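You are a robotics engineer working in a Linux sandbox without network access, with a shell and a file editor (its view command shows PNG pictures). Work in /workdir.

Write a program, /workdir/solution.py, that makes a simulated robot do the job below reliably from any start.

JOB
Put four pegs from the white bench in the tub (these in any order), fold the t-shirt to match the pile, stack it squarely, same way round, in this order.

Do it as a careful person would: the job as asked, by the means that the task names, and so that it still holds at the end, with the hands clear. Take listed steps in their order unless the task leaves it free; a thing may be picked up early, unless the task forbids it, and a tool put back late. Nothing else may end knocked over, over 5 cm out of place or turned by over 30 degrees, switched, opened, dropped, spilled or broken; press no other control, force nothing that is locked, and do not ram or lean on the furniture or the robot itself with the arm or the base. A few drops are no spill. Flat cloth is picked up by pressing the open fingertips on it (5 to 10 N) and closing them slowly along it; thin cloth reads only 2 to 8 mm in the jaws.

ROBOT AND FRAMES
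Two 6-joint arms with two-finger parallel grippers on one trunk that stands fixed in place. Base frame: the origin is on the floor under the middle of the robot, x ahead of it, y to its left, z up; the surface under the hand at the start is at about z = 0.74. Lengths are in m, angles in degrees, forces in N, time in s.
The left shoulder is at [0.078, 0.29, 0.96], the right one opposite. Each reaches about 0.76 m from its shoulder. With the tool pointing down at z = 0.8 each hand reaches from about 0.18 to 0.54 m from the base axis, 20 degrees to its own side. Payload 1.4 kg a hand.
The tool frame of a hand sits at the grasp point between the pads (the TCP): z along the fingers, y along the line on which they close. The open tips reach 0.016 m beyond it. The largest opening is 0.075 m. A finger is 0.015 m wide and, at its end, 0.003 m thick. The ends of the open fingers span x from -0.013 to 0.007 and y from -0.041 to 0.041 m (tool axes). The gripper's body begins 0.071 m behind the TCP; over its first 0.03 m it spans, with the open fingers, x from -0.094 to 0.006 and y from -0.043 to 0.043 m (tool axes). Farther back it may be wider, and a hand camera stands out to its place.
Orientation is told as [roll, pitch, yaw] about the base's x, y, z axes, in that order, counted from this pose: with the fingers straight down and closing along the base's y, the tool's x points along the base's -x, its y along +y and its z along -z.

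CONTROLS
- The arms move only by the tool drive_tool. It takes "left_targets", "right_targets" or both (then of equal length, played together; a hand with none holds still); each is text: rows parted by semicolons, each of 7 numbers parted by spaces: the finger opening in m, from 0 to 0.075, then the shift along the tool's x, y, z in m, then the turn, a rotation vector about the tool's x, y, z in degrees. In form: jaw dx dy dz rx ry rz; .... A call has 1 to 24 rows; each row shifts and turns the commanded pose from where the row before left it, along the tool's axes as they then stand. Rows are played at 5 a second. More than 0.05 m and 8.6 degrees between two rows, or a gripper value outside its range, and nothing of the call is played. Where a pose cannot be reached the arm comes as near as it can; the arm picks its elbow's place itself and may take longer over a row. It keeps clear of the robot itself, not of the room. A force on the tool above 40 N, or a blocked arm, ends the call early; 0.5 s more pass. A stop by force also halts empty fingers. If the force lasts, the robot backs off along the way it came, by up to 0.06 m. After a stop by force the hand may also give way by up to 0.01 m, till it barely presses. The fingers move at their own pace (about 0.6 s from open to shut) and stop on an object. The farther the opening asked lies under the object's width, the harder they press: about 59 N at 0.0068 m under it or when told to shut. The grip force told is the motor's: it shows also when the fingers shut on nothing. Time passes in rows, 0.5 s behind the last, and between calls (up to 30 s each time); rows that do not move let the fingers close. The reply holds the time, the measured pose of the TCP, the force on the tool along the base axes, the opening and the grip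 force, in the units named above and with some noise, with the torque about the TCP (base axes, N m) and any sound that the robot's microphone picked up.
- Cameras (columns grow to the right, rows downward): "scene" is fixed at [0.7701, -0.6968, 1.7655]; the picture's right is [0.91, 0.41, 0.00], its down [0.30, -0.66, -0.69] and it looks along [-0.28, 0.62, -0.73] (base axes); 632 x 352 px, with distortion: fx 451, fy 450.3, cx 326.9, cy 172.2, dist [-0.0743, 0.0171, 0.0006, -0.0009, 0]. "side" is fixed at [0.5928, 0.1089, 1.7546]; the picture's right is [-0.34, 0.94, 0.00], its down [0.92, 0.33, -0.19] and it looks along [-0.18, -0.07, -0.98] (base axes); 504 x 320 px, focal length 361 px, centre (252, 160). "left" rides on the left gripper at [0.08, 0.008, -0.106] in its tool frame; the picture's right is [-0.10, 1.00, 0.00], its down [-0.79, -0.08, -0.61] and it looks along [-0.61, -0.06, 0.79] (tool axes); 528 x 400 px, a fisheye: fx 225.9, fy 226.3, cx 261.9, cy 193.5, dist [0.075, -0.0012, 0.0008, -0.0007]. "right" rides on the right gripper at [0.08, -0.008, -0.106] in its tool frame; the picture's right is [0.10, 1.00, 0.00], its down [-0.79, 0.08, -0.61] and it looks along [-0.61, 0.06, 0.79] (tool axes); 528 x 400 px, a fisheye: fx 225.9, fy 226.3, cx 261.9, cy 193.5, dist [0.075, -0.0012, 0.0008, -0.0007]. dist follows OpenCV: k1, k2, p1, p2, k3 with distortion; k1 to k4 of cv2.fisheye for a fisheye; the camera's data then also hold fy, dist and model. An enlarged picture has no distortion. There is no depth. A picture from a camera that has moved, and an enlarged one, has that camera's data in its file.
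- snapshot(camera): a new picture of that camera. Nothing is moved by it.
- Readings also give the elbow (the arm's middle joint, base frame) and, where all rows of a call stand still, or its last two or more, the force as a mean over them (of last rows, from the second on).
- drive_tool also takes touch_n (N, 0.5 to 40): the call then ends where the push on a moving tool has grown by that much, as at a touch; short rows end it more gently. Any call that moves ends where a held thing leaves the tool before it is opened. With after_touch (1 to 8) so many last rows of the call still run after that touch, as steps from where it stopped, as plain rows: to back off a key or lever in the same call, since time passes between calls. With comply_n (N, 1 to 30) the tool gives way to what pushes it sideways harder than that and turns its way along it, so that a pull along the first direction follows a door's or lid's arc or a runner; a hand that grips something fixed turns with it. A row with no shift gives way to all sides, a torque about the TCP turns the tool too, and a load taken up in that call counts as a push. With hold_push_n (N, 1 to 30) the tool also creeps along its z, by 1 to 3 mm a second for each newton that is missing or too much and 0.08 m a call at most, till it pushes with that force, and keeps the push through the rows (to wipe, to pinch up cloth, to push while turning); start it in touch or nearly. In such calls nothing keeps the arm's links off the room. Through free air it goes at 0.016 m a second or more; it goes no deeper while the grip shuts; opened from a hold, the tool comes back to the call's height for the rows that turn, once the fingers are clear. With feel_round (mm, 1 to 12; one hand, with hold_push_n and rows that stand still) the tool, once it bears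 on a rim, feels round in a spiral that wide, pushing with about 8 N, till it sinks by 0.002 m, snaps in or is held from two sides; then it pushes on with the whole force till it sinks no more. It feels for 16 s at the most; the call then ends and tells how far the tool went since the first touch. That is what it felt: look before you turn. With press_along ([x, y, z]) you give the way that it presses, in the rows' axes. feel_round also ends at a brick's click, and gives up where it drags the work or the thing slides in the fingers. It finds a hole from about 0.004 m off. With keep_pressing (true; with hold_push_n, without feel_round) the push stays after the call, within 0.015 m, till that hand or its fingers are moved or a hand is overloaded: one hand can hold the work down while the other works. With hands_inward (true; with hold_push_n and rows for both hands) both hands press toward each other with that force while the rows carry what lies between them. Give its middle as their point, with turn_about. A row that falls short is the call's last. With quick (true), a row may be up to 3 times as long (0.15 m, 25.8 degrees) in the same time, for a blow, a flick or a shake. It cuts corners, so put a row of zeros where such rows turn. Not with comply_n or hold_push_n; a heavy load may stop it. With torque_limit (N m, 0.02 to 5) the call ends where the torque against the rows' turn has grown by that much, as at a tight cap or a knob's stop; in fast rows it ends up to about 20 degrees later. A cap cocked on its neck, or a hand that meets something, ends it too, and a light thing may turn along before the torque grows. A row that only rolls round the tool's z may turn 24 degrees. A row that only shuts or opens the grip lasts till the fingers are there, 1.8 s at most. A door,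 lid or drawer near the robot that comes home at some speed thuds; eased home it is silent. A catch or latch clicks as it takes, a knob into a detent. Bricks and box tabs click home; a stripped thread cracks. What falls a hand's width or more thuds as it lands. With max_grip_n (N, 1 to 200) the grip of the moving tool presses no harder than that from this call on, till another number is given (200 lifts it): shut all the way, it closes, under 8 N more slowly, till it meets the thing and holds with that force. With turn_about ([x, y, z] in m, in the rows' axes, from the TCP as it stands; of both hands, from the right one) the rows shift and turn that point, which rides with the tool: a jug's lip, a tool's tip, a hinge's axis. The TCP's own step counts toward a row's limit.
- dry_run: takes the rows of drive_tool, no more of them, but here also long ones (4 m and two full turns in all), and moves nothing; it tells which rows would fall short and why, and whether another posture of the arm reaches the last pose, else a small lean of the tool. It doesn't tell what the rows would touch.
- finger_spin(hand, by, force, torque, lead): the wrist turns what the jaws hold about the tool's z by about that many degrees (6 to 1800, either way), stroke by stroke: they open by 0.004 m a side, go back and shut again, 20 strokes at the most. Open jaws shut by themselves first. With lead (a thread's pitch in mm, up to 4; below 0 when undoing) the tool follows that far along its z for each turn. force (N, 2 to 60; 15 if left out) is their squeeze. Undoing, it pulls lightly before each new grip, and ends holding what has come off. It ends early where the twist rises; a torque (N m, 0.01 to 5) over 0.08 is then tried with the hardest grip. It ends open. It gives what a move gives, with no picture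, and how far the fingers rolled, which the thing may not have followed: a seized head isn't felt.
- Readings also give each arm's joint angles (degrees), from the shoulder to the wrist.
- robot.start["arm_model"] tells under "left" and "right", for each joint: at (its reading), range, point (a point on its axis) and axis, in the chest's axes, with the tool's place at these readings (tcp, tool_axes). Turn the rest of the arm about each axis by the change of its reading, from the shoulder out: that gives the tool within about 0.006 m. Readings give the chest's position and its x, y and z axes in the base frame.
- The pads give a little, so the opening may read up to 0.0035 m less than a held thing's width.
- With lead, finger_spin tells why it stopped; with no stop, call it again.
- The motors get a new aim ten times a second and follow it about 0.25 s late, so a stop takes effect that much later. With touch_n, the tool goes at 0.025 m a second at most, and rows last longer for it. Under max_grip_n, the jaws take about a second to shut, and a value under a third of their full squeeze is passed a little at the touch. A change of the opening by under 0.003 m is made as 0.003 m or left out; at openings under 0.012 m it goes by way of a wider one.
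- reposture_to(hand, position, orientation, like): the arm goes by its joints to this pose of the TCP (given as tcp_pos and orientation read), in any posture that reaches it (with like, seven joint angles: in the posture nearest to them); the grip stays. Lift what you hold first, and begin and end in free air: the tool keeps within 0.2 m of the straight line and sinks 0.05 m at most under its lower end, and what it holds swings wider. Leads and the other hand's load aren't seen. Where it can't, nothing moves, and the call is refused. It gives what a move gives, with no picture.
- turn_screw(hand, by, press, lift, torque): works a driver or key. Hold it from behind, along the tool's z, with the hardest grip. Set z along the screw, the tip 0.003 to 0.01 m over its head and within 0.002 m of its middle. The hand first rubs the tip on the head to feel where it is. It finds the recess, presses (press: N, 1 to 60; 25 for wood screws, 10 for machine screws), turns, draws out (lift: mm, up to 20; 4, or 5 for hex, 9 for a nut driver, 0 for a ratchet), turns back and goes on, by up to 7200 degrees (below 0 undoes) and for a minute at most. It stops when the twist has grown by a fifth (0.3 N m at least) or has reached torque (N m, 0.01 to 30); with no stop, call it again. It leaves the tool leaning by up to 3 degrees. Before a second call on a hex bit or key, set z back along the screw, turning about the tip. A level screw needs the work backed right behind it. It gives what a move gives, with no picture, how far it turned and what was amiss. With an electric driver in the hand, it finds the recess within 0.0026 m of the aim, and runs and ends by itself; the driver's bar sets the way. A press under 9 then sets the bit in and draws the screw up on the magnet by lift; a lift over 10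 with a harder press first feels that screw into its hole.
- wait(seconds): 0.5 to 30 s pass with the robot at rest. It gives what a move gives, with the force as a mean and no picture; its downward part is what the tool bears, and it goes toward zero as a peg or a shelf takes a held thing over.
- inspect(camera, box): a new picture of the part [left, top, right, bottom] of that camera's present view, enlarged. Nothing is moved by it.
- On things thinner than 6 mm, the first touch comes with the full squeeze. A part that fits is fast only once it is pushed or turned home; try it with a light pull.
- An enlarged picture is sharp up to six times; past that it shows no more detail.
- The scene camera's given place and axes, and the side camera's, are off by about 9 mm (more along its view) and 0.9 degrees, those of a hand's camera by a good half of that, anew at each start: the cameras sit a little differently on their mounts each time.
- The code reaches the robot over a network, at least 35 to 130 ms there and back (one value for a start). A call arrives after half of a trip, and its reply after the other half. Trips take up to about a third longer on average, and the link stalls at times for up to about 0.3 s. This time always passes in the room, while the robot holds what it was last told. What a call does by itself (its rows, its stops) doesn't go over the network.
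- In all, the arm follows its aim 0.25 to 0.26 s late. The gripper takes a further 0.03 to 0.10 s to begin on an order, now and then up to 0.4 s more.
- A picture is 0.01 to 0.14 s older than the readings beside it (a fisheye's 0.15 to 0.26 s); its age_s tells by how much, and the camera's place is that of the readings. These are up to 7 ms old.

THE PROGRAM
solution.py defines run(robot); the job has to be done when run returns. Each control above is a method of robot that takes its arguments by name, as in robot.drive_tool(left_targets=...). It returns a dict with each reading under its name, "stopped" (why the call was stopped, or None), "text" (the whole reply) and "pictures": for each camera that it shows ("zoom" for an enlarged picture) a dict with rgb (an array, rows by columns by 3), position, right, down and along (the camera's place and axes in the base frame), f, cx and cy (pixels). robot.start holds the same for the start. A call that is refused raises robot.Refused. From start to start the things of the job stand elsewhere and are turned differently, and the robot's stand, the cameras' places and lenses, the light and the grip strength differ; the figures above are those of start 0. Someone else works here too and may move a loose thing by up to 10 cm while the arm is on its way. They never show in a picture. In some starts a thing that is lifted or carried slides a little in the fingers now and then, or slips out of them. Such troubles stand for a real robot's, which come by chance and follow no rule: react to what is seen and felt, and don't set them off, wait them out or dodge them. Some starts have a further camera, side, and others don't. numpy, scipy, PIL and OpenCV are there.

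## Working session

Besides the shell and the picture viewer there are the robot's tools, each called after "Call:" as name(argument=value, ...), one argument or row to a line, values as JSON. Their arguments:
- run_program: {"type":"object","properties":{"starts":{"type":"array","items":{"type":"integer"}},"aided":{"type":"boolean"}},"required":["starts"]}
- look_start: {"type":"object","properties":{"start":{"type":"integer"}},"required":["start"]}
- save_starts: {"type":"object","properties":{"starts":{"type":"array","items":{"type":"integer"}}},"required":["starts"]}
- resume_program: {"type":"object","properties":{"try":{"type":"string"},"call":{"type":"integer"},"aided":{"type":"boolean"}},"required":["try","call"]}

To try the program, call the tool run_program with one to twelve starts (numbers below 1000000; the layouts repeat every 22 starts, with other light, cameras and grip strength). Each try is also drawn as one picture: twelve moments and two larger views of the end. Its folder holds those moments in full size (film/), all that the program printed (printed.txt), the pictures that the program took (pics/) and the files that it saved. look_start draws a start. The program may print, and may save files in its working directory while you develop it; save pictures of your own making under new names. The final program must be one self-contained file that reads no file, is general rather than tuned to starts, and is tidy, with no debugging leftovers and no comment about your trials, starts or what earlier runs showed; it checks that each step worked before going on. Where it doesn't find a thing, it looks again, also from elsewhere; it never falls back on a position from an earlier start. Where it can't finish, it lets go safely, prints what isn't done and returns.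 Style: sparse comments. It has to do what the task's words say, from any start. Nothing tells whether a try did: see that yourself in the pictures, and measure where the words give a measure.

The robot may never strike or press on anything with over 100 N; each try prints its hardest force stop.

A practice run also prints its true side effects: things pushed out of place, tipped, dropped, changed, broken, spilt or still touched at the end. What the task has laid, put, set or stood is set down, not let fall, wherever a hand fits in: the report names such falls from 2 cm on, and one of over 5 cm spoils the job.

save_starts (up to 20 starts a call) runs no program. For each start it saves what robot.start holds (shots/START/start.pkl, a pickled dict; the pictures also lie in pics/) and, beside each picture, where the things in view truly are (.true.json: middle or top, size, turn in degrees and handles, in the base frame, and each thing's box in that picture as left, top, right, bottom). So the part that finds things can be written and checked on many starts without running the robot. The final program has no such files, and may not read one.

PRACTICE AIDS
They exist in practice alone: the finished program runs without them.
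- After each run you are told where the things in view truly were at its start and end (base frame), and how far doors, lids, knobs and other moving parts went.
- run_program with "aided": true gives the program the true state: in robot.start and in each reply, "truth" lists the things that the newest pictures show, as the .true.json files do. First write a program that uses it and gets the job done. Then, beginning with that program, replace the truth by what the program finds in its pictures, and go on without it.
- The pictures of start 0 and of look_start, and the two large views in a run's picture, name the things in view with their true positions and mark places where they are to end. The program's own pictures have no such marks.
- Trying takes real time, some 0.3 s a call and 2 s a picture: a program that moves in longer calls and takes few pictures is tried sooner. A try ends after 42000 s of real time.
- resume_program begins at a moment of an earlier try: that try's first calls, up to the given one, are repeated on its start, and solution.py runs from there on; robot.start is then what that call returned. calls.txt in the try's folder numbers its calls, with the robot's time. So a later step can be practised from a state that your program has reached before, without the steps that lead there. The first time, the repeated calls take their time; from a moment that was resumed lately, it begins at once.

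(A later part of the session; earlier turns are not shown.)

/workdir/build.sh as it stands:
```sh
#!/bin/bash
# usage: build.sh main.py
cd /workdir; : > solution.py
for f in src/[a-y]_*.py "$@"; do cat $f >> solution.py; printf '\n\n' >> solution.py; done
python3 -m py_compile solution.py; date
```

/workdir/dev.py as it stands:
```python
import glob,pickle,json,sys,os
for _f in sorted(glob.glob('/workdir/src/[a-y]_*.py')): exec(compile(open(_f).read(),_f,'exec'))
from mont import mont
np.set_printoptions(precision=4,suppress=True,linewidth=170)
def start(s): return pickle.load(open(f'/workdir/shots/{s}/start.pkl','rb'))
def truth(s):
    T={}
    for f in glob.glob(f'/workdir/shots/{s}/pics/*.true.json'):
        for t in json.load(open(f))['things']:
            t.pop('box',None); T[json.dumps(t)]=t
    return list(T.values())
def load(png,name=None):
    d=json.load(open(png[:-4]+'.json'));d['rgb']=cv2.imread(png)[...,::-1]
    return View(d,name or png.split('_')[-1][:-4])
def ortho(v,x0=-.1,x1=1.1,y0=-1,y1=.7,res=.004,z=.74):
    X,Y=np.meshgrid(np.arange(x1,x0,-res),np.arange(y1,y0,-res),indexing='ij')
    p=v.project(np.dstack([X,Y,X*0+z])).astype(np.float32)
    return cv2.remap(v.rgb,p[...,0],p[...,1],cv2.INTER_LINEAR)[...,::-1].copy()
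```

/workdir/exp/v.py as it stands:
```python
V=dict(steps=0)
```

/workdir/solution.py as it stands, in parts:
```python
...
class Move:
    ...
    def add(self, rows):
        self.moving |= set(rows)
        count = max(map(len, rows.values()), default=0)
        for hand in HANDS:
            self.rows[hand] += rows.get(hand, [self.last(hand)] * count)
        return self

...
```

```bash
cd /workdir; cat > tmp/undef.py <<'EOF'
import ast, builtins, sys, symtable
src=open('solution.py').read()
t=symtable.symtable(src,'solution.py','exec')
top={s.get_name() for s in t.get_symbols() if s.is_assigned() or s.is_imported() or s.is_namespace()}
bad=[]
used=set()
def walk(tt):
    for s in tt.get_symbols():
        if s.is_referenced() and (s.is_global() or tt.get_type()=='module'):
            used.add(s.get_name())
            if s.get_name() not in top and not hasattr(builtins,s.get_name()):
                bad.append((tt.get_name(),s.get_name()))
    for c in tt.get_children(): walk(c)
walk(t)
print('undefined',bad)
print('unused top',sorted(top-used))
EOF
python3 - < tmp/undef.py; cat final.sh
```

```text
undefined []
unused top ['run']
#!/bin/bash
cd /workdir; for f in src/[a-y]_*.py; do cat $f; printf '\n\n'; done | grep -v '#DEV$' | sed -e :a -e '/^\n*$/{$d;N;ba' -e '}' > ${1:-solution.py}
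python3 -m py_compile ${1:-solution.py}; wc -l ${1:-solution.py}; date
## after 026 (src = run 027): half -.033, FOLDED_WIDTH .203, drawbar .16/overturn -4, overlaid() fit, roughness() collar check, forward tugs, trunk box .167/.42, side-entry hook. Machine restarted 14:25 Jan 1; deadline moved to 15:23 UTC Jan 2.
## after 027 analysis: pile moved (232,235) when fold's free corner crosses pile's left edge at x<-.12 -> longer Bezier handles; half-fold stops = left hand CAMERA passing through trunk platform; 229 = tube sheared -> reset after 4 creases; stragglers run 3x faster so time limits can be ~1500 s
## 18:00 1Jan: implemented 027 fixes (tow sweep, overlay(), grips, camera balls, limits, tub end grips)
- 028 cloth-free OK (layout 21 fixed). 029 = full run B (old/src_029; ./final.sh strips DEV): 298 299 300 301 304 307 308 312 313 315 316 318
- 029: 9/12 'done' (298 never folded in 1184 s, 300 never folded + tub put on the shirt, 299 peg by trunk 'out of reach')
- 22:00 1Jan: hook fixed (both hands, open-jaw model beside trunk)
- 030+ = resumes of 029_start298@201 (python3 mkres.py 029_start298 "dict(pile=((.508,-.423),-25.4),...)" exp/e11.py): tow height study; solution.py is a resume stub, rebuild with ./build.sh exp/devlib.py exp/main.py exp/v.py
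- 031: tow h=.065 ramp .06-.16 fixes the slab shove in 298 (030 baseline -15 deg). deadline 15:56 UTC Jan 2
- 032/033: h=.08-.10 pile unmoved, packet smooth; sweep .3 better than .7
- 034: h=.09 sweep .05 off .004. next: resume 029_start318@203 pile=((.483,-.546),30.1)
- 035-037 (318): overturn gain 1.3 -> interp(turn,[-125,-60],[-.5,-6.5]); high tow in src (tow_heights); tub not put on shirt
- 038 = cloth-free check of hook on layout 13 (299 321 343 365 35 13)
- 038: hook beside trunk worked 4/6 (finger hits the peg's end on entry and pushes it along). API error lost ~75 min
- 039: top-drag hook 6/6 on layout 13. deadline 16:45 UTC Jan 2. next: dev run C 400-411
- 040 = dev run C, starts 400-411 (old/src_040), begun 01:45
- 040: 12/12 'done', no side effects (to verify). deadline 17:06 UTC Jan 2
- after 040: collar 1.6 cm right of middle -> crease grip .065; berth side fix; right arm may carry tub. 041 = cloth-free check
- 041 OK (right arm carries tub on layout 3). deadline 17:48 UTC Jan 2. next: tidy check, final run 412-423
```

```bash
cd /workdir; grep -n "\.hand\b" solution.py; grep -n "Arm(" solution.py; cat tmp/mc.py | head -30; sed -n 1,40p sim/go.py; sed -n 2005,2119p solution.py
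```

```text
333:        self.arm, self.model = ({h: Arm(self.now["arm_model"][h], chest) for h in HANDS} for _ in range(2))
exec(open('/workdir/dev.py').read())
import time
np.set_printoptions(precision=3,suppress=True,linewidth=200)
log=lambda *a:0;draw=log;_S={};V={}
class R: start=dict(pickle.load(open('runs/026_start123/rec.pkl','rb'))[0],pictures={})
J=Job(R);B=J.bench;S=J.stack;dice=np.random.default_rng(1)
for n in range(60):
    pile=Frame((dice.uniform(.33,.63),dice.uniform(-.70,-.39)),dice.uniform(-42,42));B.pile=pile
    J.body.room.boxes['pile']=pile,PILE_HALF,BENCH,PILE_TOP
    S.packet=Frame((.407,J.shirt.lane(True)+.118),92);S.corners=np.array([[-.112,-.104],[-.112,.104]])
    out=[]
    for grip,inset,track,turns in S.tows():
        pinch = Pinch(track[0], S.packet.yaw + heading(np.sign(grip)))
        course = leaving(at(track, tow_heights(track, pile))[:, None], 0.015 * way(pinch.outward + turns[-1]))
        hold = Hold(J.body, [pinch], course, ["right"], np.r_[turns, turns[-1], turns[-1]], LEVEL, TOWING,S.floor(track[0]), inset)
        out.append(hold.plan and round(hold.plan.cost,1))
        if hold.plan: break
    print(pile.origin,round(pile.yaw),round(norm(pile.origin-[.06,-.3]),2),out,'' if out[-1] is not None else 'NO', track[-1])
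# usage: go.py sid[:seed] ... [key=value]; runs solution.py on the stand-in, logs in tmp/w/<sid>_<seed>/
import shutil,time,traceback
from world import *
KW={a.split('=')[0]:eval(a.split('=',1)[1]) for a in sys.argv[1:] if '=' in a};SRC=open('/workdir/solution.py').read()
def one(a):
    sid,seed=(list(map(int,a.split(':')))+[0])[:2];d=f'/workdir/tmp/w/{sid}_{seed}';shutil.rmtree(d,ignore_errors=True);os.makedirs(d);os.chdir(d)
    kw=dict(KW);VV=kw.pop('V',[{}]);VV=dict(VV[seed%len(VV)]);kw.update(VV.pop('kw',{}));b=world(sid,seed,**kw);b.V=VV;b.depth=VV.get('depth');G={'BOT':b};exec(compile(SRC,'/workdir/solution.py','exec'),G);t0=Frame(b.tub.origin,b.tub.yaw);p0=b.pile.origin.copy();t=time.time()
    try: G['run'](b)
    except Exception: return a+' '+traceback.format_exc()[-700:]
    F=[l.split('FAIL')[1].strip()[:40] for l in open('log.txt') if 'FAIL' in l]
    return f"{a} t={b.t:.0f}/{time.time()-t:.0f} pegs {sum((abs(b.tub.local(f.origin))<.05).all() for f in b.pegs)} tub {norm(b.tub.origin-t0.origin):.3f} {wrap(b.tub.yaw-t0.yaw):.0f} pile {norm(b.pile.origin-p0):.3f} {b.issues[:3]} {len(F)} {sorted(set(F))}"
if __name__=='__main__':
    from multiprocessing import Pool
    cv2.setNumThreads(0)
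    for o in Pool(2).imap(one,[a for a in sys.argv[1:] if '=' not in a]): print(o,flush=True)
                track = np.linspace(start, start + pull + TUG_SLACK * unit(pull), 3)
                turns = np.linspace(0, wrap(end.yaw - packet.yaw), 3)
                options.append((misalignment(end, pile), grip, inset, track, turns))
        return [option[1:] for option in sorted(options, key=lambda option: option[0])]

    def pull(self, ways):
        """Draws the packet along the first of these ways that the right hand can follow."""
        pile = self.bench.pile
        self.misses += 1
        for grip, inset, track, turns in ways:
            pinch = Pinch(track[0], self.packet.yaw + heading(np.sign(grip)))
            course = leaving(at(track, tow_heights(track, pile))[:, None], 0.015 * way(pinch.outward + turns[-1]))
            hold = Hold(self.body, [pinch], course, ["right"], np.r_[turns, turns[-1], turns[-1]], LEVEL, TOWING,
                        self.floor(track[0]), inset)
            if hold.plan:
                hold.pinch(TWO_LAYERS)
                self.misses, self.pulls, self.square, self.bench.pile_covered = 0, self.pulls + 1, False, True
                arrived = hold.lift().take(hold.plan, 0, -3, speed=0.18 if len(track) > 3 else 0.06).attempt()
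                reached = np.argmin(norm(track - hold.tips()[0, :2]))
                yaw = self.packet.yaw + turns[reached]
                self.packet = Frame(Frame(track[reached], yaw).world(-grip), yaw)
                if not arrived:
                    raise Failure("the pull at the folded shirt was cut short")
                return hold.release(Move(self.body), hold.plan)
        raise Failure("the right hand cannot draw the shirt squarely onto the pile")

    def take_off(self):
        """Lifts a shirt that does not lie right off the pile, to be folded again."""
        grip = self.packet.world(self.corners[1] * (0.6 - 0.22 * (self.lifts % 3)))
        self.lifts += 1
        course = leaving([at([grip], BENCH + 0.3), at([(0.45, -0.05)], BENCH + 0.25), at([(0.42, 0.1)], BENCH + 0.03)])
        hold = easiest(Hold(self.body, [Pinch(grip, self.body.arm["right"].bearing(grip) + spin)], course, ["right"],
                            floor=self.floor(grip), inset=0.042) for spin in (70, 90, 110))
        hold.pinch()
        self.start_over()
        hold.release(hold.lift().take(hold.plan, 0, -3, speed=0.25), hold.plan)


# ---------------------------------------------------------------- the job

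PEGS = 4
SPREAD_UNTIL = 1500


class Job:
    """Chooses each step by what the last look at the bench shows, so that a step that failed is made up for."""

    def __init__(self, robot):
        self.body = Body(robot)
        self.bench = Bench(self.body)
        self.pegs, self.shirt = Pegs(self.bench), Shirt(self.bench)
        self.stack = Stack(self.shirt)
        self.tries, self.trouble = Counter(), "none"

    def work(self):
        """The steps that are due, in their order, each with how often it may be taken."""
        bench, pegs, shirt = self.bench, self.pegs, self.shirt
        if not bench.eyes.errors:
            yield bench.get_bearings, 2
        if not (bench.tub and bench.pile) or bench.shirt is None and not bench.pile_covered:
            yield bench.search, 4
        if bench.tub and (pegs.stored < PEGS or not self.tries[shirt.work]):
            if bench.find_pegs():
                yield pegs.store_one, 18
            elif pegs.stored < PEGS:
                yield bench.search, 1
        if pegs.stored < PEGS and bench.pegs:
            return
        if bench.pile and (bench.shirt is not None or bench.pile_covered) and not self.stack.done:
            if bench.tub and pegs.tub_in_the_way():
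                yield pegs.set_tub_aside, 5
            if shirt.stage == "packet":
                yield self.stack.work, 40
            elif shirt.stage != "loose" or self.body.now["time_s"] < SPREAD_UNTIL:
                yield shirt.work, 90

    def tidying(self):
        if not self.pegs.tub_is_home():
            yield (self.pegs.return_tub, 6) if self.bench.tub else (self.bench.search, 5)

    def attempt(self, step):
        try:
            step()
        except Exception as trouble:
            self.trouble = trouble
            with contextlib.suppress(Failure):
                self.body.let_go()

    def carry_out(self, steps):
        while step := next((step for step, limit in steps() if self.tries[step] < limit), None):
            self.tries[step] += 1
            self.attempt(step)
            if step != self.bench.search:
                self.attempt(self.bench.survey)

    def undone(self):
        if self.bench.pegs or self.pegs.stored < PEGS:
            yield "only %d pegs are known to be in the tub" % min(self.pegs.stored, PEGS - len(self.bench.pegs))
        if not self.bench.pile:
            yield "the pile was not found"
        if not self.stack.neat:
            yield "the t-shirt is not neatly folded"
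        if not self.stack.square:
            yield "the t-shirt does not lie squarely on the pile"
        if not self.pegs.tub_is_home():
            yield "the tub is not back in its place"


def run(robot):
    job = Job(robot)
    job.carry_out(job.work)
    job.carry_out(job.tidying)
    job.body.park()
    undone = "; ".join(job.undone())
    print("Not done: %s. Last trouble: %s." % (undone, job.trouble) if undone else "The job is done.")
```

```bash
cd /workdir; export OPENBLAS_NUM_THREADS=1; cp solution.py old/solution_tidy_042.py; cat exp/main.py | head -60; ./build.sh exp/devlib.py exp/main.py exp/v.py; cd sim; timeout 550 python3 go.py 0 5 "V=[dict(steps=14)]"; cd ..; ./final.sh; cmp solution.py old/solution_tidy_042.py
```

```text
def in_time(job):
    return job.tries[job.shirt.work]<V.get('steps',99) and time.time()-_T0<V.get('limit',9e9)+{'loose':0,'one side':400,'strip':800,'packet':2200}[job.shirt.stage] or 0
def prepare(job):
    B=job.bench;_S['eyes']=B.eyes
    if 'BOT' in globals():
        V.clear();V.update(getattr(BOT,'V',{}))
        if not BOT.pegs: B.survey();B.find_edge();B.eyes.errors={0:0};job.pegs.stored=4
    log('variant',V)
def finish(job,undone):
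    if job.bench.pile: draw(job.bench.pile.world(corners_of(PILE_HALF)),'end',job.bench)
    log('END',undone,job.tries[job.shirt.work],BOT.score() if 'BOT' in globals() else '')
def checkpoint(job):
    B=job.bench
    if B.pile and 'BOT' not in globals(): pickle.dump((_S['model'],B.eyes.errors,[job.body.arm[h].bias for h in HANDS],B.edge.origin,B.edge.yaw,B.pile.origin,B.pile.yaw),open('state.pkl','wb'))
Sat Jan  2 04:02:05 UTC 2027
Not done: the t-shirt is not neatly folded; the t-shirt does not lie squarely on the pile; the tub is not back in its place. Last trouble: the shirt lies on the tub's place.
Not done: the t-shirt is not neatly folded; the t-shirt does not lie squarely on the pile. Last trouble: none.
0 t=311/169 pegs 4 tub 0.004 -0 pile 0.000 [] 0 []
5 t=391/135 pegs 4 tub 0.237 69 pile 0.000 ['114 left platform -0.004', '114 left platform -0.004', '114 left platform -0.004'] 6 ["the shirt lies on the tub's place"]
2119 solution.py
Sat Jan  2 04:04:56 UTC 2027
```

```bash
cd /workdir; wc -l solution.py; cmp solution.py old/solution_tidy_042.py && echo same; ls runs | tail -8
```

```text
2119 solution.py
same
041_start14
041_start15
041_start20
041_start21
041_start25
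041_start3
041_start400
041_start9
```

Call:
run_program(
  starts=[412,413,414,415,416,417,418,419,420,421,422,423],
  aided=false,
)

```text
start 412: the program ran to its end; ended at 366 s after 219 calls; force stops 0; side effects: none; picture: runs/042_start412/film.png
truly, at the start (base frame, m): peg middle [0.349, 0.434, 0.748], turned -25.0 degrees; peg tub top [0.57, 0.369, 0.744], turned -135.0 degrees; peg middle [0.734, 0.293, 0.748], turned 153.0 degrees; peg middle [0.551, 0.055, 0.748], turned 107.0 degrees; peg middle [0.362, 0.166, 0.748], turned -164.0 degrees; teal t-shirt middle [0.378, -0.127, 0.77], its own corners (two of the hem, then the upper outer ends) [[0.301, -0.151, 0.742], [0.383, -0.157, 0.745], [0.413, -0.206, 0.741], [0.283, -0.081, 0.741]], the middle of its top edge [0.474, -0.095, 0.749], 18% lying open; tub middle [0.57, 0.369, 0.765], turned -135.0 degrees
truly, at the end (base frame, m): peg middle [0.586, 0.355, 0.768], turned -132.0 degrees; peg tub top [0.569, 0.369, 0.744], turned -133.0 degrees; peg middle [0.558, 0.375, 0.752], turned -142.0 degrees; peg middle [0.584, 0.349, 0.752], turned 43.0 degrees; peg middle [0.563, 0.375, 0.768], turned -136.0 degrees; teal t-shirt middle [0.407, -0.53, 0.794], its own corners (two of the hem, then the upper outer ends) [[0.495, -0.495, 0.79], [0.507, -0.566, 0.8], [0.402, -0.517, 0.786], [0.449, -0.545, 0.802]], the middle of its top edge [0.525, -0.542, 0.789], 28% lying open
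The job is done.

start 413: the program ran to its end; ended at 315 s after 201 calls; force stops 0; side effects: none; picture: runs/042_start413/film.png
truly, at the start (base frame, m): peg middle [0.552, 0.373, 0.748], turned 87.0 degrees; peg tub top [0.746, 0.177, 0.744], turned -152.0 degrees; peg middle [0.335, 0.205, 0.748], turned -42.0 degrees; peg middle [0.353, -0.053, 0.748], turned -7.0 degrees; peg middle [0.352, 0.118, 0.748], turned 28.0 degrees; teal t-shirt middle [0.526, -0.245, 0.77], its own corners (two of the hem, then the upper outer ends) [[0.452, -0.277, 0.742], [0.535, -0.275, 0.745], [0.569, -0.321, 0.741], [0.428, -0.209, 0.741]], the middle of its top edge [0.619, -0.204, 0.749], 18% lying open
truly, at the end (base frame, m): peg middle [0.746, 0.17, 0.752], turned 23.0 degrees; peg tub top [0.746, 0.182, 0.744], turned -152.0 degrees; peg middle [0.729, 0.209, 0.752], turned 22.0 degrees; peg middle [0.748, 0.166, 0.768], turned 28.0 degrees; peg middle [0.732, 0.191, 0.752], turned 22.0 degrees; teal t-shirt middle [0.462, -0.575, 0.794], its own corners (two of the hem, then the upper outer ends) [[0.558, -0.546, 0.789], [0.584, -0.635, 0.8], [0.448, -0.598, 0.786], [0.495, -0.615, 0.8]], the middle of its top edge [0.57, -0.566, 0.788], 27% lying open
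The job is done.

start 414: the program ran to its end; ended at 623 s after 363 calls; force stops 0; side effects: none; picture: runs/042_start414/film.png
truly, at the start (base frame, m): peg middle [0.225, -0.057, 0.748], turned -178.0 degrees; peg tub top [0.689, 0.124, 0.744], turned 4.0 degrees; peg middle [0.766, 0.264, 0.748], turned 48.0 degrees; peg middle [0.361, -0.018, 0.748], turned -85.0 degrees; peg middle [0.226, 0.306, 0.748], turned 168.0 degrees; teal t-shirt middle [0.349, -0.214, 0.77], its own corners (two of the hem, then the upper outer ends) [[0.269, -0.225, 0.742], [0.349, -0.245, 0.745], [0.37, -0.298, 0.741], [0.264, -0.153, 0.741]], the middle of its top edge [0.45, -0.199, 0.749], 18% lying open
truly, at the end (base frame, m): peg middle [0.682, 0.155, 0.752], turned 167.0 degrees; peg tub top [0.691, 0.139, 0.744], turned 2.0 degrees; peg middle [0.69, 0.135, 0.752], turned -179.0 degrees; peg middle [0.679, 0.115, 0.751], turned 1.0 degrees; peg middle [0.685, 0.156, 0.768], turned -2.0 degrees; teal t-shirt middle [0.4, -0.476, 0.794], its own corners (two of the hem, then the upper outer ends) [[0.481, -0.422, 0.787], [0.513, -0.51, 0.799], [0.417, -0.472, 0.786], [0.445, -0.51, 0.8]], the middle of its top edge [0.52, -0.461, 0.787], 28% lying open
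The job is done.

start 415: the program ran to its end; ended at 512 s after 308 calls; force stops 0; side effects: none; picture: runs/042_start415/film.png
truly, at the start (base frame, m): peg middle [0.611, 0.079, 0.748], turned -13.0 degrees; peg tub top [0.715, 0.204, 0.744], turned -143.0 degrees; peg middle [0.409, 0.047, 0.748], turned 100.0 degrees; peg middle [0.348, 0.377, 0.748], turned -35.0 degrees; peg middle [0.461, 0.39, 0.748], turned 56.0 degrees; teal t-shirt middle [0.431, -0.195, 0.77], its own corners (two of the hem, then the upper outer ends) [[0.352, -0.183, 0.742], [0.423, -0.225, 0.745], [0.429, -0.282, 0.741], [0.367, -0.113, 0.741]], the middle of its top edge [0.532, -0.209, 0.749], 18% lying open; tub middle [0.715, 0.204, 0.765], turned -143.0 degrees
truly, at the end (base frame, m): peg middle [0.695, 0.23, 0.752], turned -150.0 degrees; peg tub top [0.705, 0.214, 0.744], turned -154.0 degrees; peg middle [0.707, 0.199, 0.752], turned 27.0 degrees; peg middle [0.69, 0.224, 0.768], turned 17.0 degrees; peg middle [0.708, 0.201, 0.768], turned 23.0 degrees; teal t-shirt middle [0.484, -0.503, 0.794], its own corners (two of the hem, then the upper outer ends) [[0.569, -0.453, 0.794], [0.593, -0.546, 0.798], [0.471, -0.502, 0.787], [0.549, -0.5, 0.793]], the middle of its top edge [0.595, -0.513, 0.788], 28% lying open
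The job is done.

start 416: the program ran to its end; ended at 451 s after 280 calls; force stops 0; side effects: none; picture: runs/042_start416/film.png
truly, at the start (base frame, m): peg middle [0.286, -0.035, 0.748], turned -14.0 degrees; peg tub top [0.733, 0.009, 0.744], turned -92.0 degrees; peg middle [0.536, 0.353, 0.748], turned 126.0 degrees; peg middle [0.661, 0.175, 0.748], turned -14.0 degrees; peg middle [0.337, 0.288, 0.748], turned -132.0 degrees; teal t-shirt middle [0.441, -0.168, 0.77], its own corners (two of the hem, then the upper outer ends) [[0.36, -0.163, 0.742], [0.435, -0.198, 0.745], [0.446, -0.254, 0.741], [0.369, -0.091, 0.741]], the middle of its top edge [0.542, -0.172, 0.749], 18% lying open
truly, at the end (base frame, m): peg middle [0.716, 0.012, 0.752], turned -90.0 degrees; peg tub top [0.732, 0.009, 0.744], turned -89.0 degrees; peg middle [0.74, 0.016, 0.752], turned -92.0 degrees; peg middle [0.763, -0.001, 0.751], turned 87.0 degrees; peg middle [0.713, 0.008, 0.768], turned 102.0 degrees; teal t-shirt middle [0.517, -0.467, 0.794], its own corners (two of the hem, then the upper outer ends) [[0.611, -0.378, 0.785], [0.65, -0.478, 0.79], [0.486, -0.447, 0.786], [0.54, -0.493, 0.803]], the middle of its top edge [0.621, -0.464, 0.804], 28% lying open
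The job is done.

start 417: the program ran to its end; ended at 686 s after 376 calls; force stops 0; side effects: none; picture: runs/042_start417/film.png
truly, at the start (base frame, m): peg middle [0.557, 0.308, 0.748], turned -175.0 degrees; peg tub top [0.771, 0.447, 0.744], turned -123.0 degrees; peg middle [0.256, 0.503, 0.748], turned 94.0 degrees; peg middle [0.478, 0.226, 0.748], turned 136.0 degrees; peg middle [0.456, 0.541, 0.748], turned 41.0 degrees; teal t-shirt middle [0.416, 0.088, 0.77], its own corners (two of the hem, then the upper outer ends) [[0.337, 0.097, 0.742], [0.409, 0.058, 0.745], [0.416, 0.001, 0.741], [0.35, 0.169, 0.741]], the middle of its top edge [0.518, 0.077, 0.749], 18% lying open; folded teal t-shirt middle [0.473, -0.411, 0.771], turned -69.0 degrees; folded teal t-shirt middle [0.475, -0.416, 0.75], turned -71.0 degrees
truly, at the end (base frame, m): peg tub top [0.764, 0.453, 0.744], turned -120.0 degrees; peg middle [0.752, 0.459, 0.752], turned 53.0 degrees; peg middle [0.779, 0.441, 0.768], turned 60.0 degrees; peg middle [0.748, 0.457, 0.768], turned 58.0 degrees; teal t-shirt middle [0.462, -0.41, 0.795], its own corners (two of the hem, then the upper outer ends) [[0.546, -0.333, 0.788], [0.563, -0.416, 0.794], [0.483, -0.384, 0.787], [0.503, -0.418, 0.802]], the middle of its top edge [0.571, -0.372, 0.787], 27% lying open
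The job is done.

start 418: the program ran to its end; ended at 699 s after 406 calls; force stops 0; side effects: none; picture: runs/042_start418/film.png
truly, at the start (base frame, m): peg middle [0.587, 0.206, 0.748], turned 98.0 degrees; peg tub top [0.368, 0.313, 0.744], turned 165.0 degrees; peg middle [0.347, -0.192, 0.748], turned -151.0 degrees; peg middle [0.732, 0.042, 0.748], turned -71.0 degrees; peg middle [0.486, 0.067, 0.748], turned -86.0 degrees; teal t-shirt middle [0.564, -0.202, 0.77], its own corners (two of the hem, then the upper outer ends) [[0.483, -0.195, 0.742], [0.557, -0.232, 0.745], [0.566, -0.288, 0.741], [0.494, -0.123, 0.741]], the middle of its top edge [0.665, -0.209, 0.749], 18% lying open; tub middle [0.368, 0.313, 0.765], turned 165.0 degrees
truly, at the end (base frame, m): peg middle [0.37, 0.333, 0.752], turned -14.0 degrees; peg tub top [0.368, 0.319, 0.744], turned 165.0 degrees; peg middle [0.37, 0.307, 0.752], turned -14.0 degrees; peg middle [0.371, 0.332, 0.768], turned -14.0 degrees; peg middle [0.376, 0.3, 0.768], turned 164.0 degrees; teal t-shirt middle [0.451, -0.593, 0.794], its own corners (two of the hem, then the upper outer ends) [[0.553, -0.576, 0.787], [0.543, -0.692, 0.791], [0.447, -0.594, 0.787], [0.49, -0.6, 0.799]], the middle of its top edge [0.549, -0.655, 0.79], 29% lying open
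The job is done.

start 419: the program ran to its end; ended at 528 s after 306 calls; force stops 0; side effects: none; picture: runs/042_start419/film.png
truly, at the start (base frame, m): peg middle [0.453, 0.213, 0.748], turned 50.0 degrees; peg tub top [0.562, 0.062, 0.744], turned -46.0 degrees; peg middle [0.69, 0.344, 0.748], turned 27.0 degrees; peg middle [0.286, 0.458, 0.748], turned 148.0 degrees; peg middle [0.531, 0.364, 0.748], turned 136.0 degrees; teal t-shirt middle [0.4, -0.083, 0.77], its own corners (two of the hem, then the upper outer ends) [[0.319, -0.086, 0.742], [0.397, -0.114, 0.745], [0.413, -0.169, 0.741], [0.321, -0.014, 0.741]], the middle of its top edge [0.502, -0.078, 0.749], 18% lying open; tub middle [0.562, 0.062, 0.765], turned -46.0 degrees
truly, at the end (base frame, m): peg middle [0.572, 0.075, 0.752], turned 130.0 degrees; peg tub top [0.561, 0.066, 0.744], turned -46.0 degrees; peg middle [0.546, 0.06, 0.752], turned -44.0 degrees; peg middle [0.567, 0.085, 0.768], turned -48.0 degrees; peg middle [0.559, 0.053, 0.768], turned 131.0 degrees; teal t-shirt middle [0.476, -0.497, 0.794], its own corners (two of the hem, then the upper outer ends) [[0.571, -0.447, 0.788], [0.597, -0.558, 0.778], [0.456, -0.502, 0.786], [0.497, -0.427, 0.791]], the middle of its top edge [0.581, -0.503, 0.792], 28% lying open
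The job is done.

start 420: the program ran to its end; ended at 498 s after 287 calls; force stops 0; side effects: none; picture: runs/042_start420/film.png
truly, at the start (base frame, m): peg middle [0.536, 0.021, 0.748], turned 152.0 degrees; peg tub top [0.727, 0.207, 0.744], turned 121.0 degrees; peg middle [0.421, 0.201, 0.748], turned 70.0 degrees; peg middle [0.357, 0.325, 0.748], turned -177.0 degrees; peg middle [0.547, 0.141, 0.748], turned -103.0 degrees; teal t-shirt middle [0.482, -0.175, 0.77], its own corners (two of the hem, then the upper outer ends) [[0.401, -0.179, 0.742], [0.479, -0.206, 0.745], [0.495, -0.261, 0.741], [0.403, -0.106, 0.741]], the middle of its top edge [0.584, -0.17, 0.749], 18% lying open
truly, at the end (base frame, m): peg middle [0.737, 0.222, 0.752], turned -63.0 degrees; peg tub top [0.73, 0.211, 0.744], turned 121.0 degrees; peg middle [0.716, 0.196, 0.752], turned 121.0 degrees; peg middle [0.743, 0.217, 0.768], turned 120.0 degrees; peg middle [0.717, 0.197, 0.768], turned 117.0 degrees; teal t-shirt middle [0.532, -0.485, 0.793], its own corners (two of the hem, then the upper outer ends) [[0.605, -0.412, 0.787], [0.629, -0.503, 0.791], [0.559, -0.485, 0.786], [0.593, -0.503, 0.804]], the middle of its top edge [0.657, -0.466, 0.783], 29% lying open
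The job is done.

start 421: the program ran to its end; ended at 254 s after 212 calls; force stops 0; side effects: none; picture: runs/042_start421/film.png
truly, at the start (base frame, m): peg middle [0.561, 0.082, 0.748], turned 129.0 degrees; peg tub top [0.774, -0.106, 0.744], turned 17.0 degrees; peg middle [0.483, 0.081, 0.748], turned -40.0 degrees; peg middle [0.381, 0.128, 0.748], turned 63.0 degrees; peg middle [0.675, 0.327, 0.748], turned 180.0 degrees; teal t-shirt middle [0.343, -0.147, 0.77], its own corners (two of the hem, then the upper outer ends) [[0.269, -0.118, 0.742], [0.329, -0.175, 0.745], [0.321, -0.231, 0.741], [0.299, -0.052, 0.741]], the middle of its top edge [0.439, -0.184, 0.749], 18% lying open; folded teal t-shirt middle [0.095, -0.298, 0.771], turned -140.0 degrees; folded teal t-shirt middle [0.084, -0.305, 0.75], turned -143.0 degrees
truly, at the end (base frame, m): peg middle [0.767, -0.117, 0.752], turned -140.0 degrees; peg tub top [0.761, -0.099, 0.744], turned 16.0 degrees; peg middle [0.757, -0.088, 0.752], turned 24.0 degrees; peg middle [0.768, -0.115, 0.768], turned 32.0 degrees; peg middle [0.745, -0.088, 0.768], turned 20.0 degrees; teal t-shirt middle [0.343, -0.147, 0.77], its own corners (two of the hem, then the upper outer ends) [[0.269, -0.118, 0.742], [0.329, -0.175, 0.745], [0.321, -0.231, 0.741], [0.299, -0.052, 0.741]], the middle of its top edge [0.439, -0.184, 0.749], 18% lying open
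Not done: the pile was not found; the t-shirt is not neatly folded; the t-shirt does not lie squarely on the pile. Last trouble: none.

start 422: the program ran to its end; ended at 657 s after 374 calls; force stops 0; side effects: none; picture: runs/042_start422/film.png
truly, at the start (base frame, m): peg middle [0.682, -0.045, 0.748], turned -120.0 degrees; peg tub top [0.334, 0.187, 0.744], turned -70.0 degrees; peg middle [0.67, 0.292, 0.748], turned -97.0 degrees; peg middle [0.503, 0.284, 0.748], turned 172.0 degrees; peg middle [0.327, 0.325, 0.748], turned 85.0 degrees; teal t-shirt middle [0.495, -0.218, 0.77], its own corners (two of the hem, then the upper outer ends) [[0.416, -0.204, 0.742], [0.487, -0.248, 0.745], [0.491, -0.304, 0.741], [0.432, -0.134, 0.741]], the middle of its top edge [0.596, -0.234, 0.749], 18% lying open; tub middle [0.334, 0.187, 0.765], turned -70.0 degrees
truly, at the end (base frame, m): peg middle [0.346, 0.206, 0.768], turned -71.0 degrees; peg tub top [0.334, 0.196, 0.744], turned -68.0 degrees; peg middle [0.343, 0.2, 0.752], turned 111.0 degrees; peg middle [0.32, 0.192, 0.752], turned 110.0 degrees; peg middle [0.317, 0.194, 0.768], turned -66.0 degrees; teal t-shirt middle [0.523, -0.544, 0.794], its own corners (two of the hem, then the upper outer ends) [[0.639, -0.503, 0.788], [0.635, -0.578, 0.791], [0.506, -0.541, 0.786], [0.547, -0.58, 0.805]], the middle of its top edge [0.64, -0.562, 0.79], 27% lying open
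The job is done.

start 423: the program ran to its end; ended at 577 s after 341 calls; force stops 0; side effects: none; picture: runs/042_start423/film.png
truly, at the start (base frame, m): peg middle [0.22, 0.295, 0.748], turned 170.0 degrees; peg tub top [0.354, 0.179, 0.744], turned 111.0 degrees; peg middle [0.492, 0.023, 0.748], turned 175.0 degrees; peg middle [0.627, 0.074, 0.748], turned -61.0 degrees; peg middle [0.709, -0.144, 0.748], turned -122.0 degrees; teal t-shirt middle [0.353, -0.231, 0.77], its own corners (two of the hem, then the upper outer ends) [[0.272, -0.234, 0.742], [0.35, -0.262, 0.745], [0.365, -0.317, 0.741], [0.274, -0.162, 0.741]], the middle of its top edge [0.454, -0.227, 0.749], 17% lying open; tub middle [0.354, 0.179, 0.765], turned 111.0 degrees
truly, at the end (base frame, m): peg middle [0.381, 0.189, 0.752], turned -67.0 degrees; peg tub top [0.362, 0.186, 0.744], turned 113.0 degrees; peg middle [0.358, 0.176, 0.752], turned 111.0 degrees; peg middle [0.378, 0.193, 0.768], turned -66.0 degrees; peg middle [0.358, 0.178, 0.768], turned 121.0 degrees; teal t-shirt middle [0.415, -0.595, 0.794], its own corners (two of the hem, then the upper outer ends) [[0.508, -0.525, 0.776], [0.54, -0.617, 0.787], [0.395, -0.579, 0.786], [0.441, -0.588, 0.797]], the middle of its top edge [0.529, -0.585, 0.784], 27% lying open
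The job is done.
```

```bash
cd /workdir; ls runs/042_start412 runs/042_start412/film; ls runs/042_start412/pics | tail -20; cat tmp/tb.py; cat tmp/pl.py; tail -15 runs/042_start412/calls.txt | cut -c1-200
```

```text
runs/042_start412:
calls.txt
film
film.png
pics
printed.txt
solution.py

runs/042_start412/film:
00_0s.png
01_19s.png
02_50s.png
03_72s.png
04_108s.png
05_134s.png
06_171s.png
07_206s.png
08_264s.png
09_298s.png
10_349s.png
11_366s.png
233_right.json
233_right.png
235_side.json
235_side.png
236_scene.json
236_scene.png
237_left.json
237_left.png
238_right.json
238_right.png
240_left.json
240_left.png
245_side.json
245_side.png
246_scene.json
246_scene.png
247_left.json
247_left.png
248_right.json
248_right.png
exec(open('/workdir/dev.py').read())
ims=[];L=[]
for d in DIRS:
    best=None
    for f in sorted(glob.glob(d+'/pics/*_left.png'))[-12:]:
        im=cv2.imread(f);h=cv2.cvtColor(im,cv2.COLOR_BGR2HSV)
        m=((h[...,0]>15)&(h[...,0]<32)&(h[...,1]>150)&(h[...,2]>60)).astype(np.uint8)
        m=cv2.morphologyEx(m,cv2.MORPH_OPEN,np.ones((2,2)));n,l,st,c=cv2.connectedComponentsWithStats(cv2.dilate(m,np.ones((5,5))))
        if n>1:
            k=1+st[1:,4].argmax()
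            if best is None or st[k,4]>=.8*best[0]: best=st[k,4],im,st[k],f
    _,im,s,f=best;r=int(max(s[2],s[3])*.62);x,y=s[0]+s[2]//2+r,s[1]+s[3]//2+r
    im=cv2.copyMakeBorder(im,r,r,r,r,0)[y-r:y+r,x-r:x+r];ims.append(cv2.resize(im,(320,320),interpolation=cv2.INTER_CUBIC));L.append(d.split('start')[-1]+' '+f[-12:-9])
mont(ims,4,'/workdir/v/a.png',L)
exec(open('/workdir/show.py').read().split("if __name__")[0])
ims=[];L=[];R=.001
def framed(v,f,z):
    X,Y=np.meshgrid(np.arange(.18,-.18,-R),np.arange(.17,-.17,-R),indexing='ij');p=v.project(at(f.world(np.dstack([X,Y])),z)).astype(np.float32)
    im=cv2.remap(v.rgb,p,None,cv2.INTER_CUBIC).astype(np.float32);im=cv2.GaussianBlur(im,(0,0),.7);im=im+1.0*(im-cv2.GaussianBlur(im,(0,0),7));g=np.median(im[(abs(X)<.1)&(abs(Y)<.1)][:,1])
    im=np.clip(im*165/g,0,255).astype(np.uint8)[...,::-1].copy()
    cv2.polylines(im,[np.int32(([.18,.17]-corners_of(PILE_HALF))[:,::-1]/R)],True,(255,0,0))
    return im
for d in DIRS:
    S=steps(d);name=d.split('start')[-1]
    f0=[Frame(*s['pile']) for s in S if s['label']=='packet'][0]
    s=[s for s in S if s['label']=='lies'][-1];ims.append(framed(s['sights'][-1],f0,.79));L.append(name)
mont(ims,4,'/workdir/v/a.png',L)
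205 348.9 s drive_tool
206 349.0 s snapshot
207 349.1 s snapshot
208 349.3 s snapshot
209 349.4 s snapshot
210 352.8 s drive_tool
211 353.0 s snapshot
212 357.8 s drive_tool
213 360.6 s drive_tool
214 362.8 s drive_tool
215 365.2 s drive_tool
216 365.5 s snapshot
217 365.6 s snapshot
218 365.8 s snapshot
219 365.9 s snapshot
```

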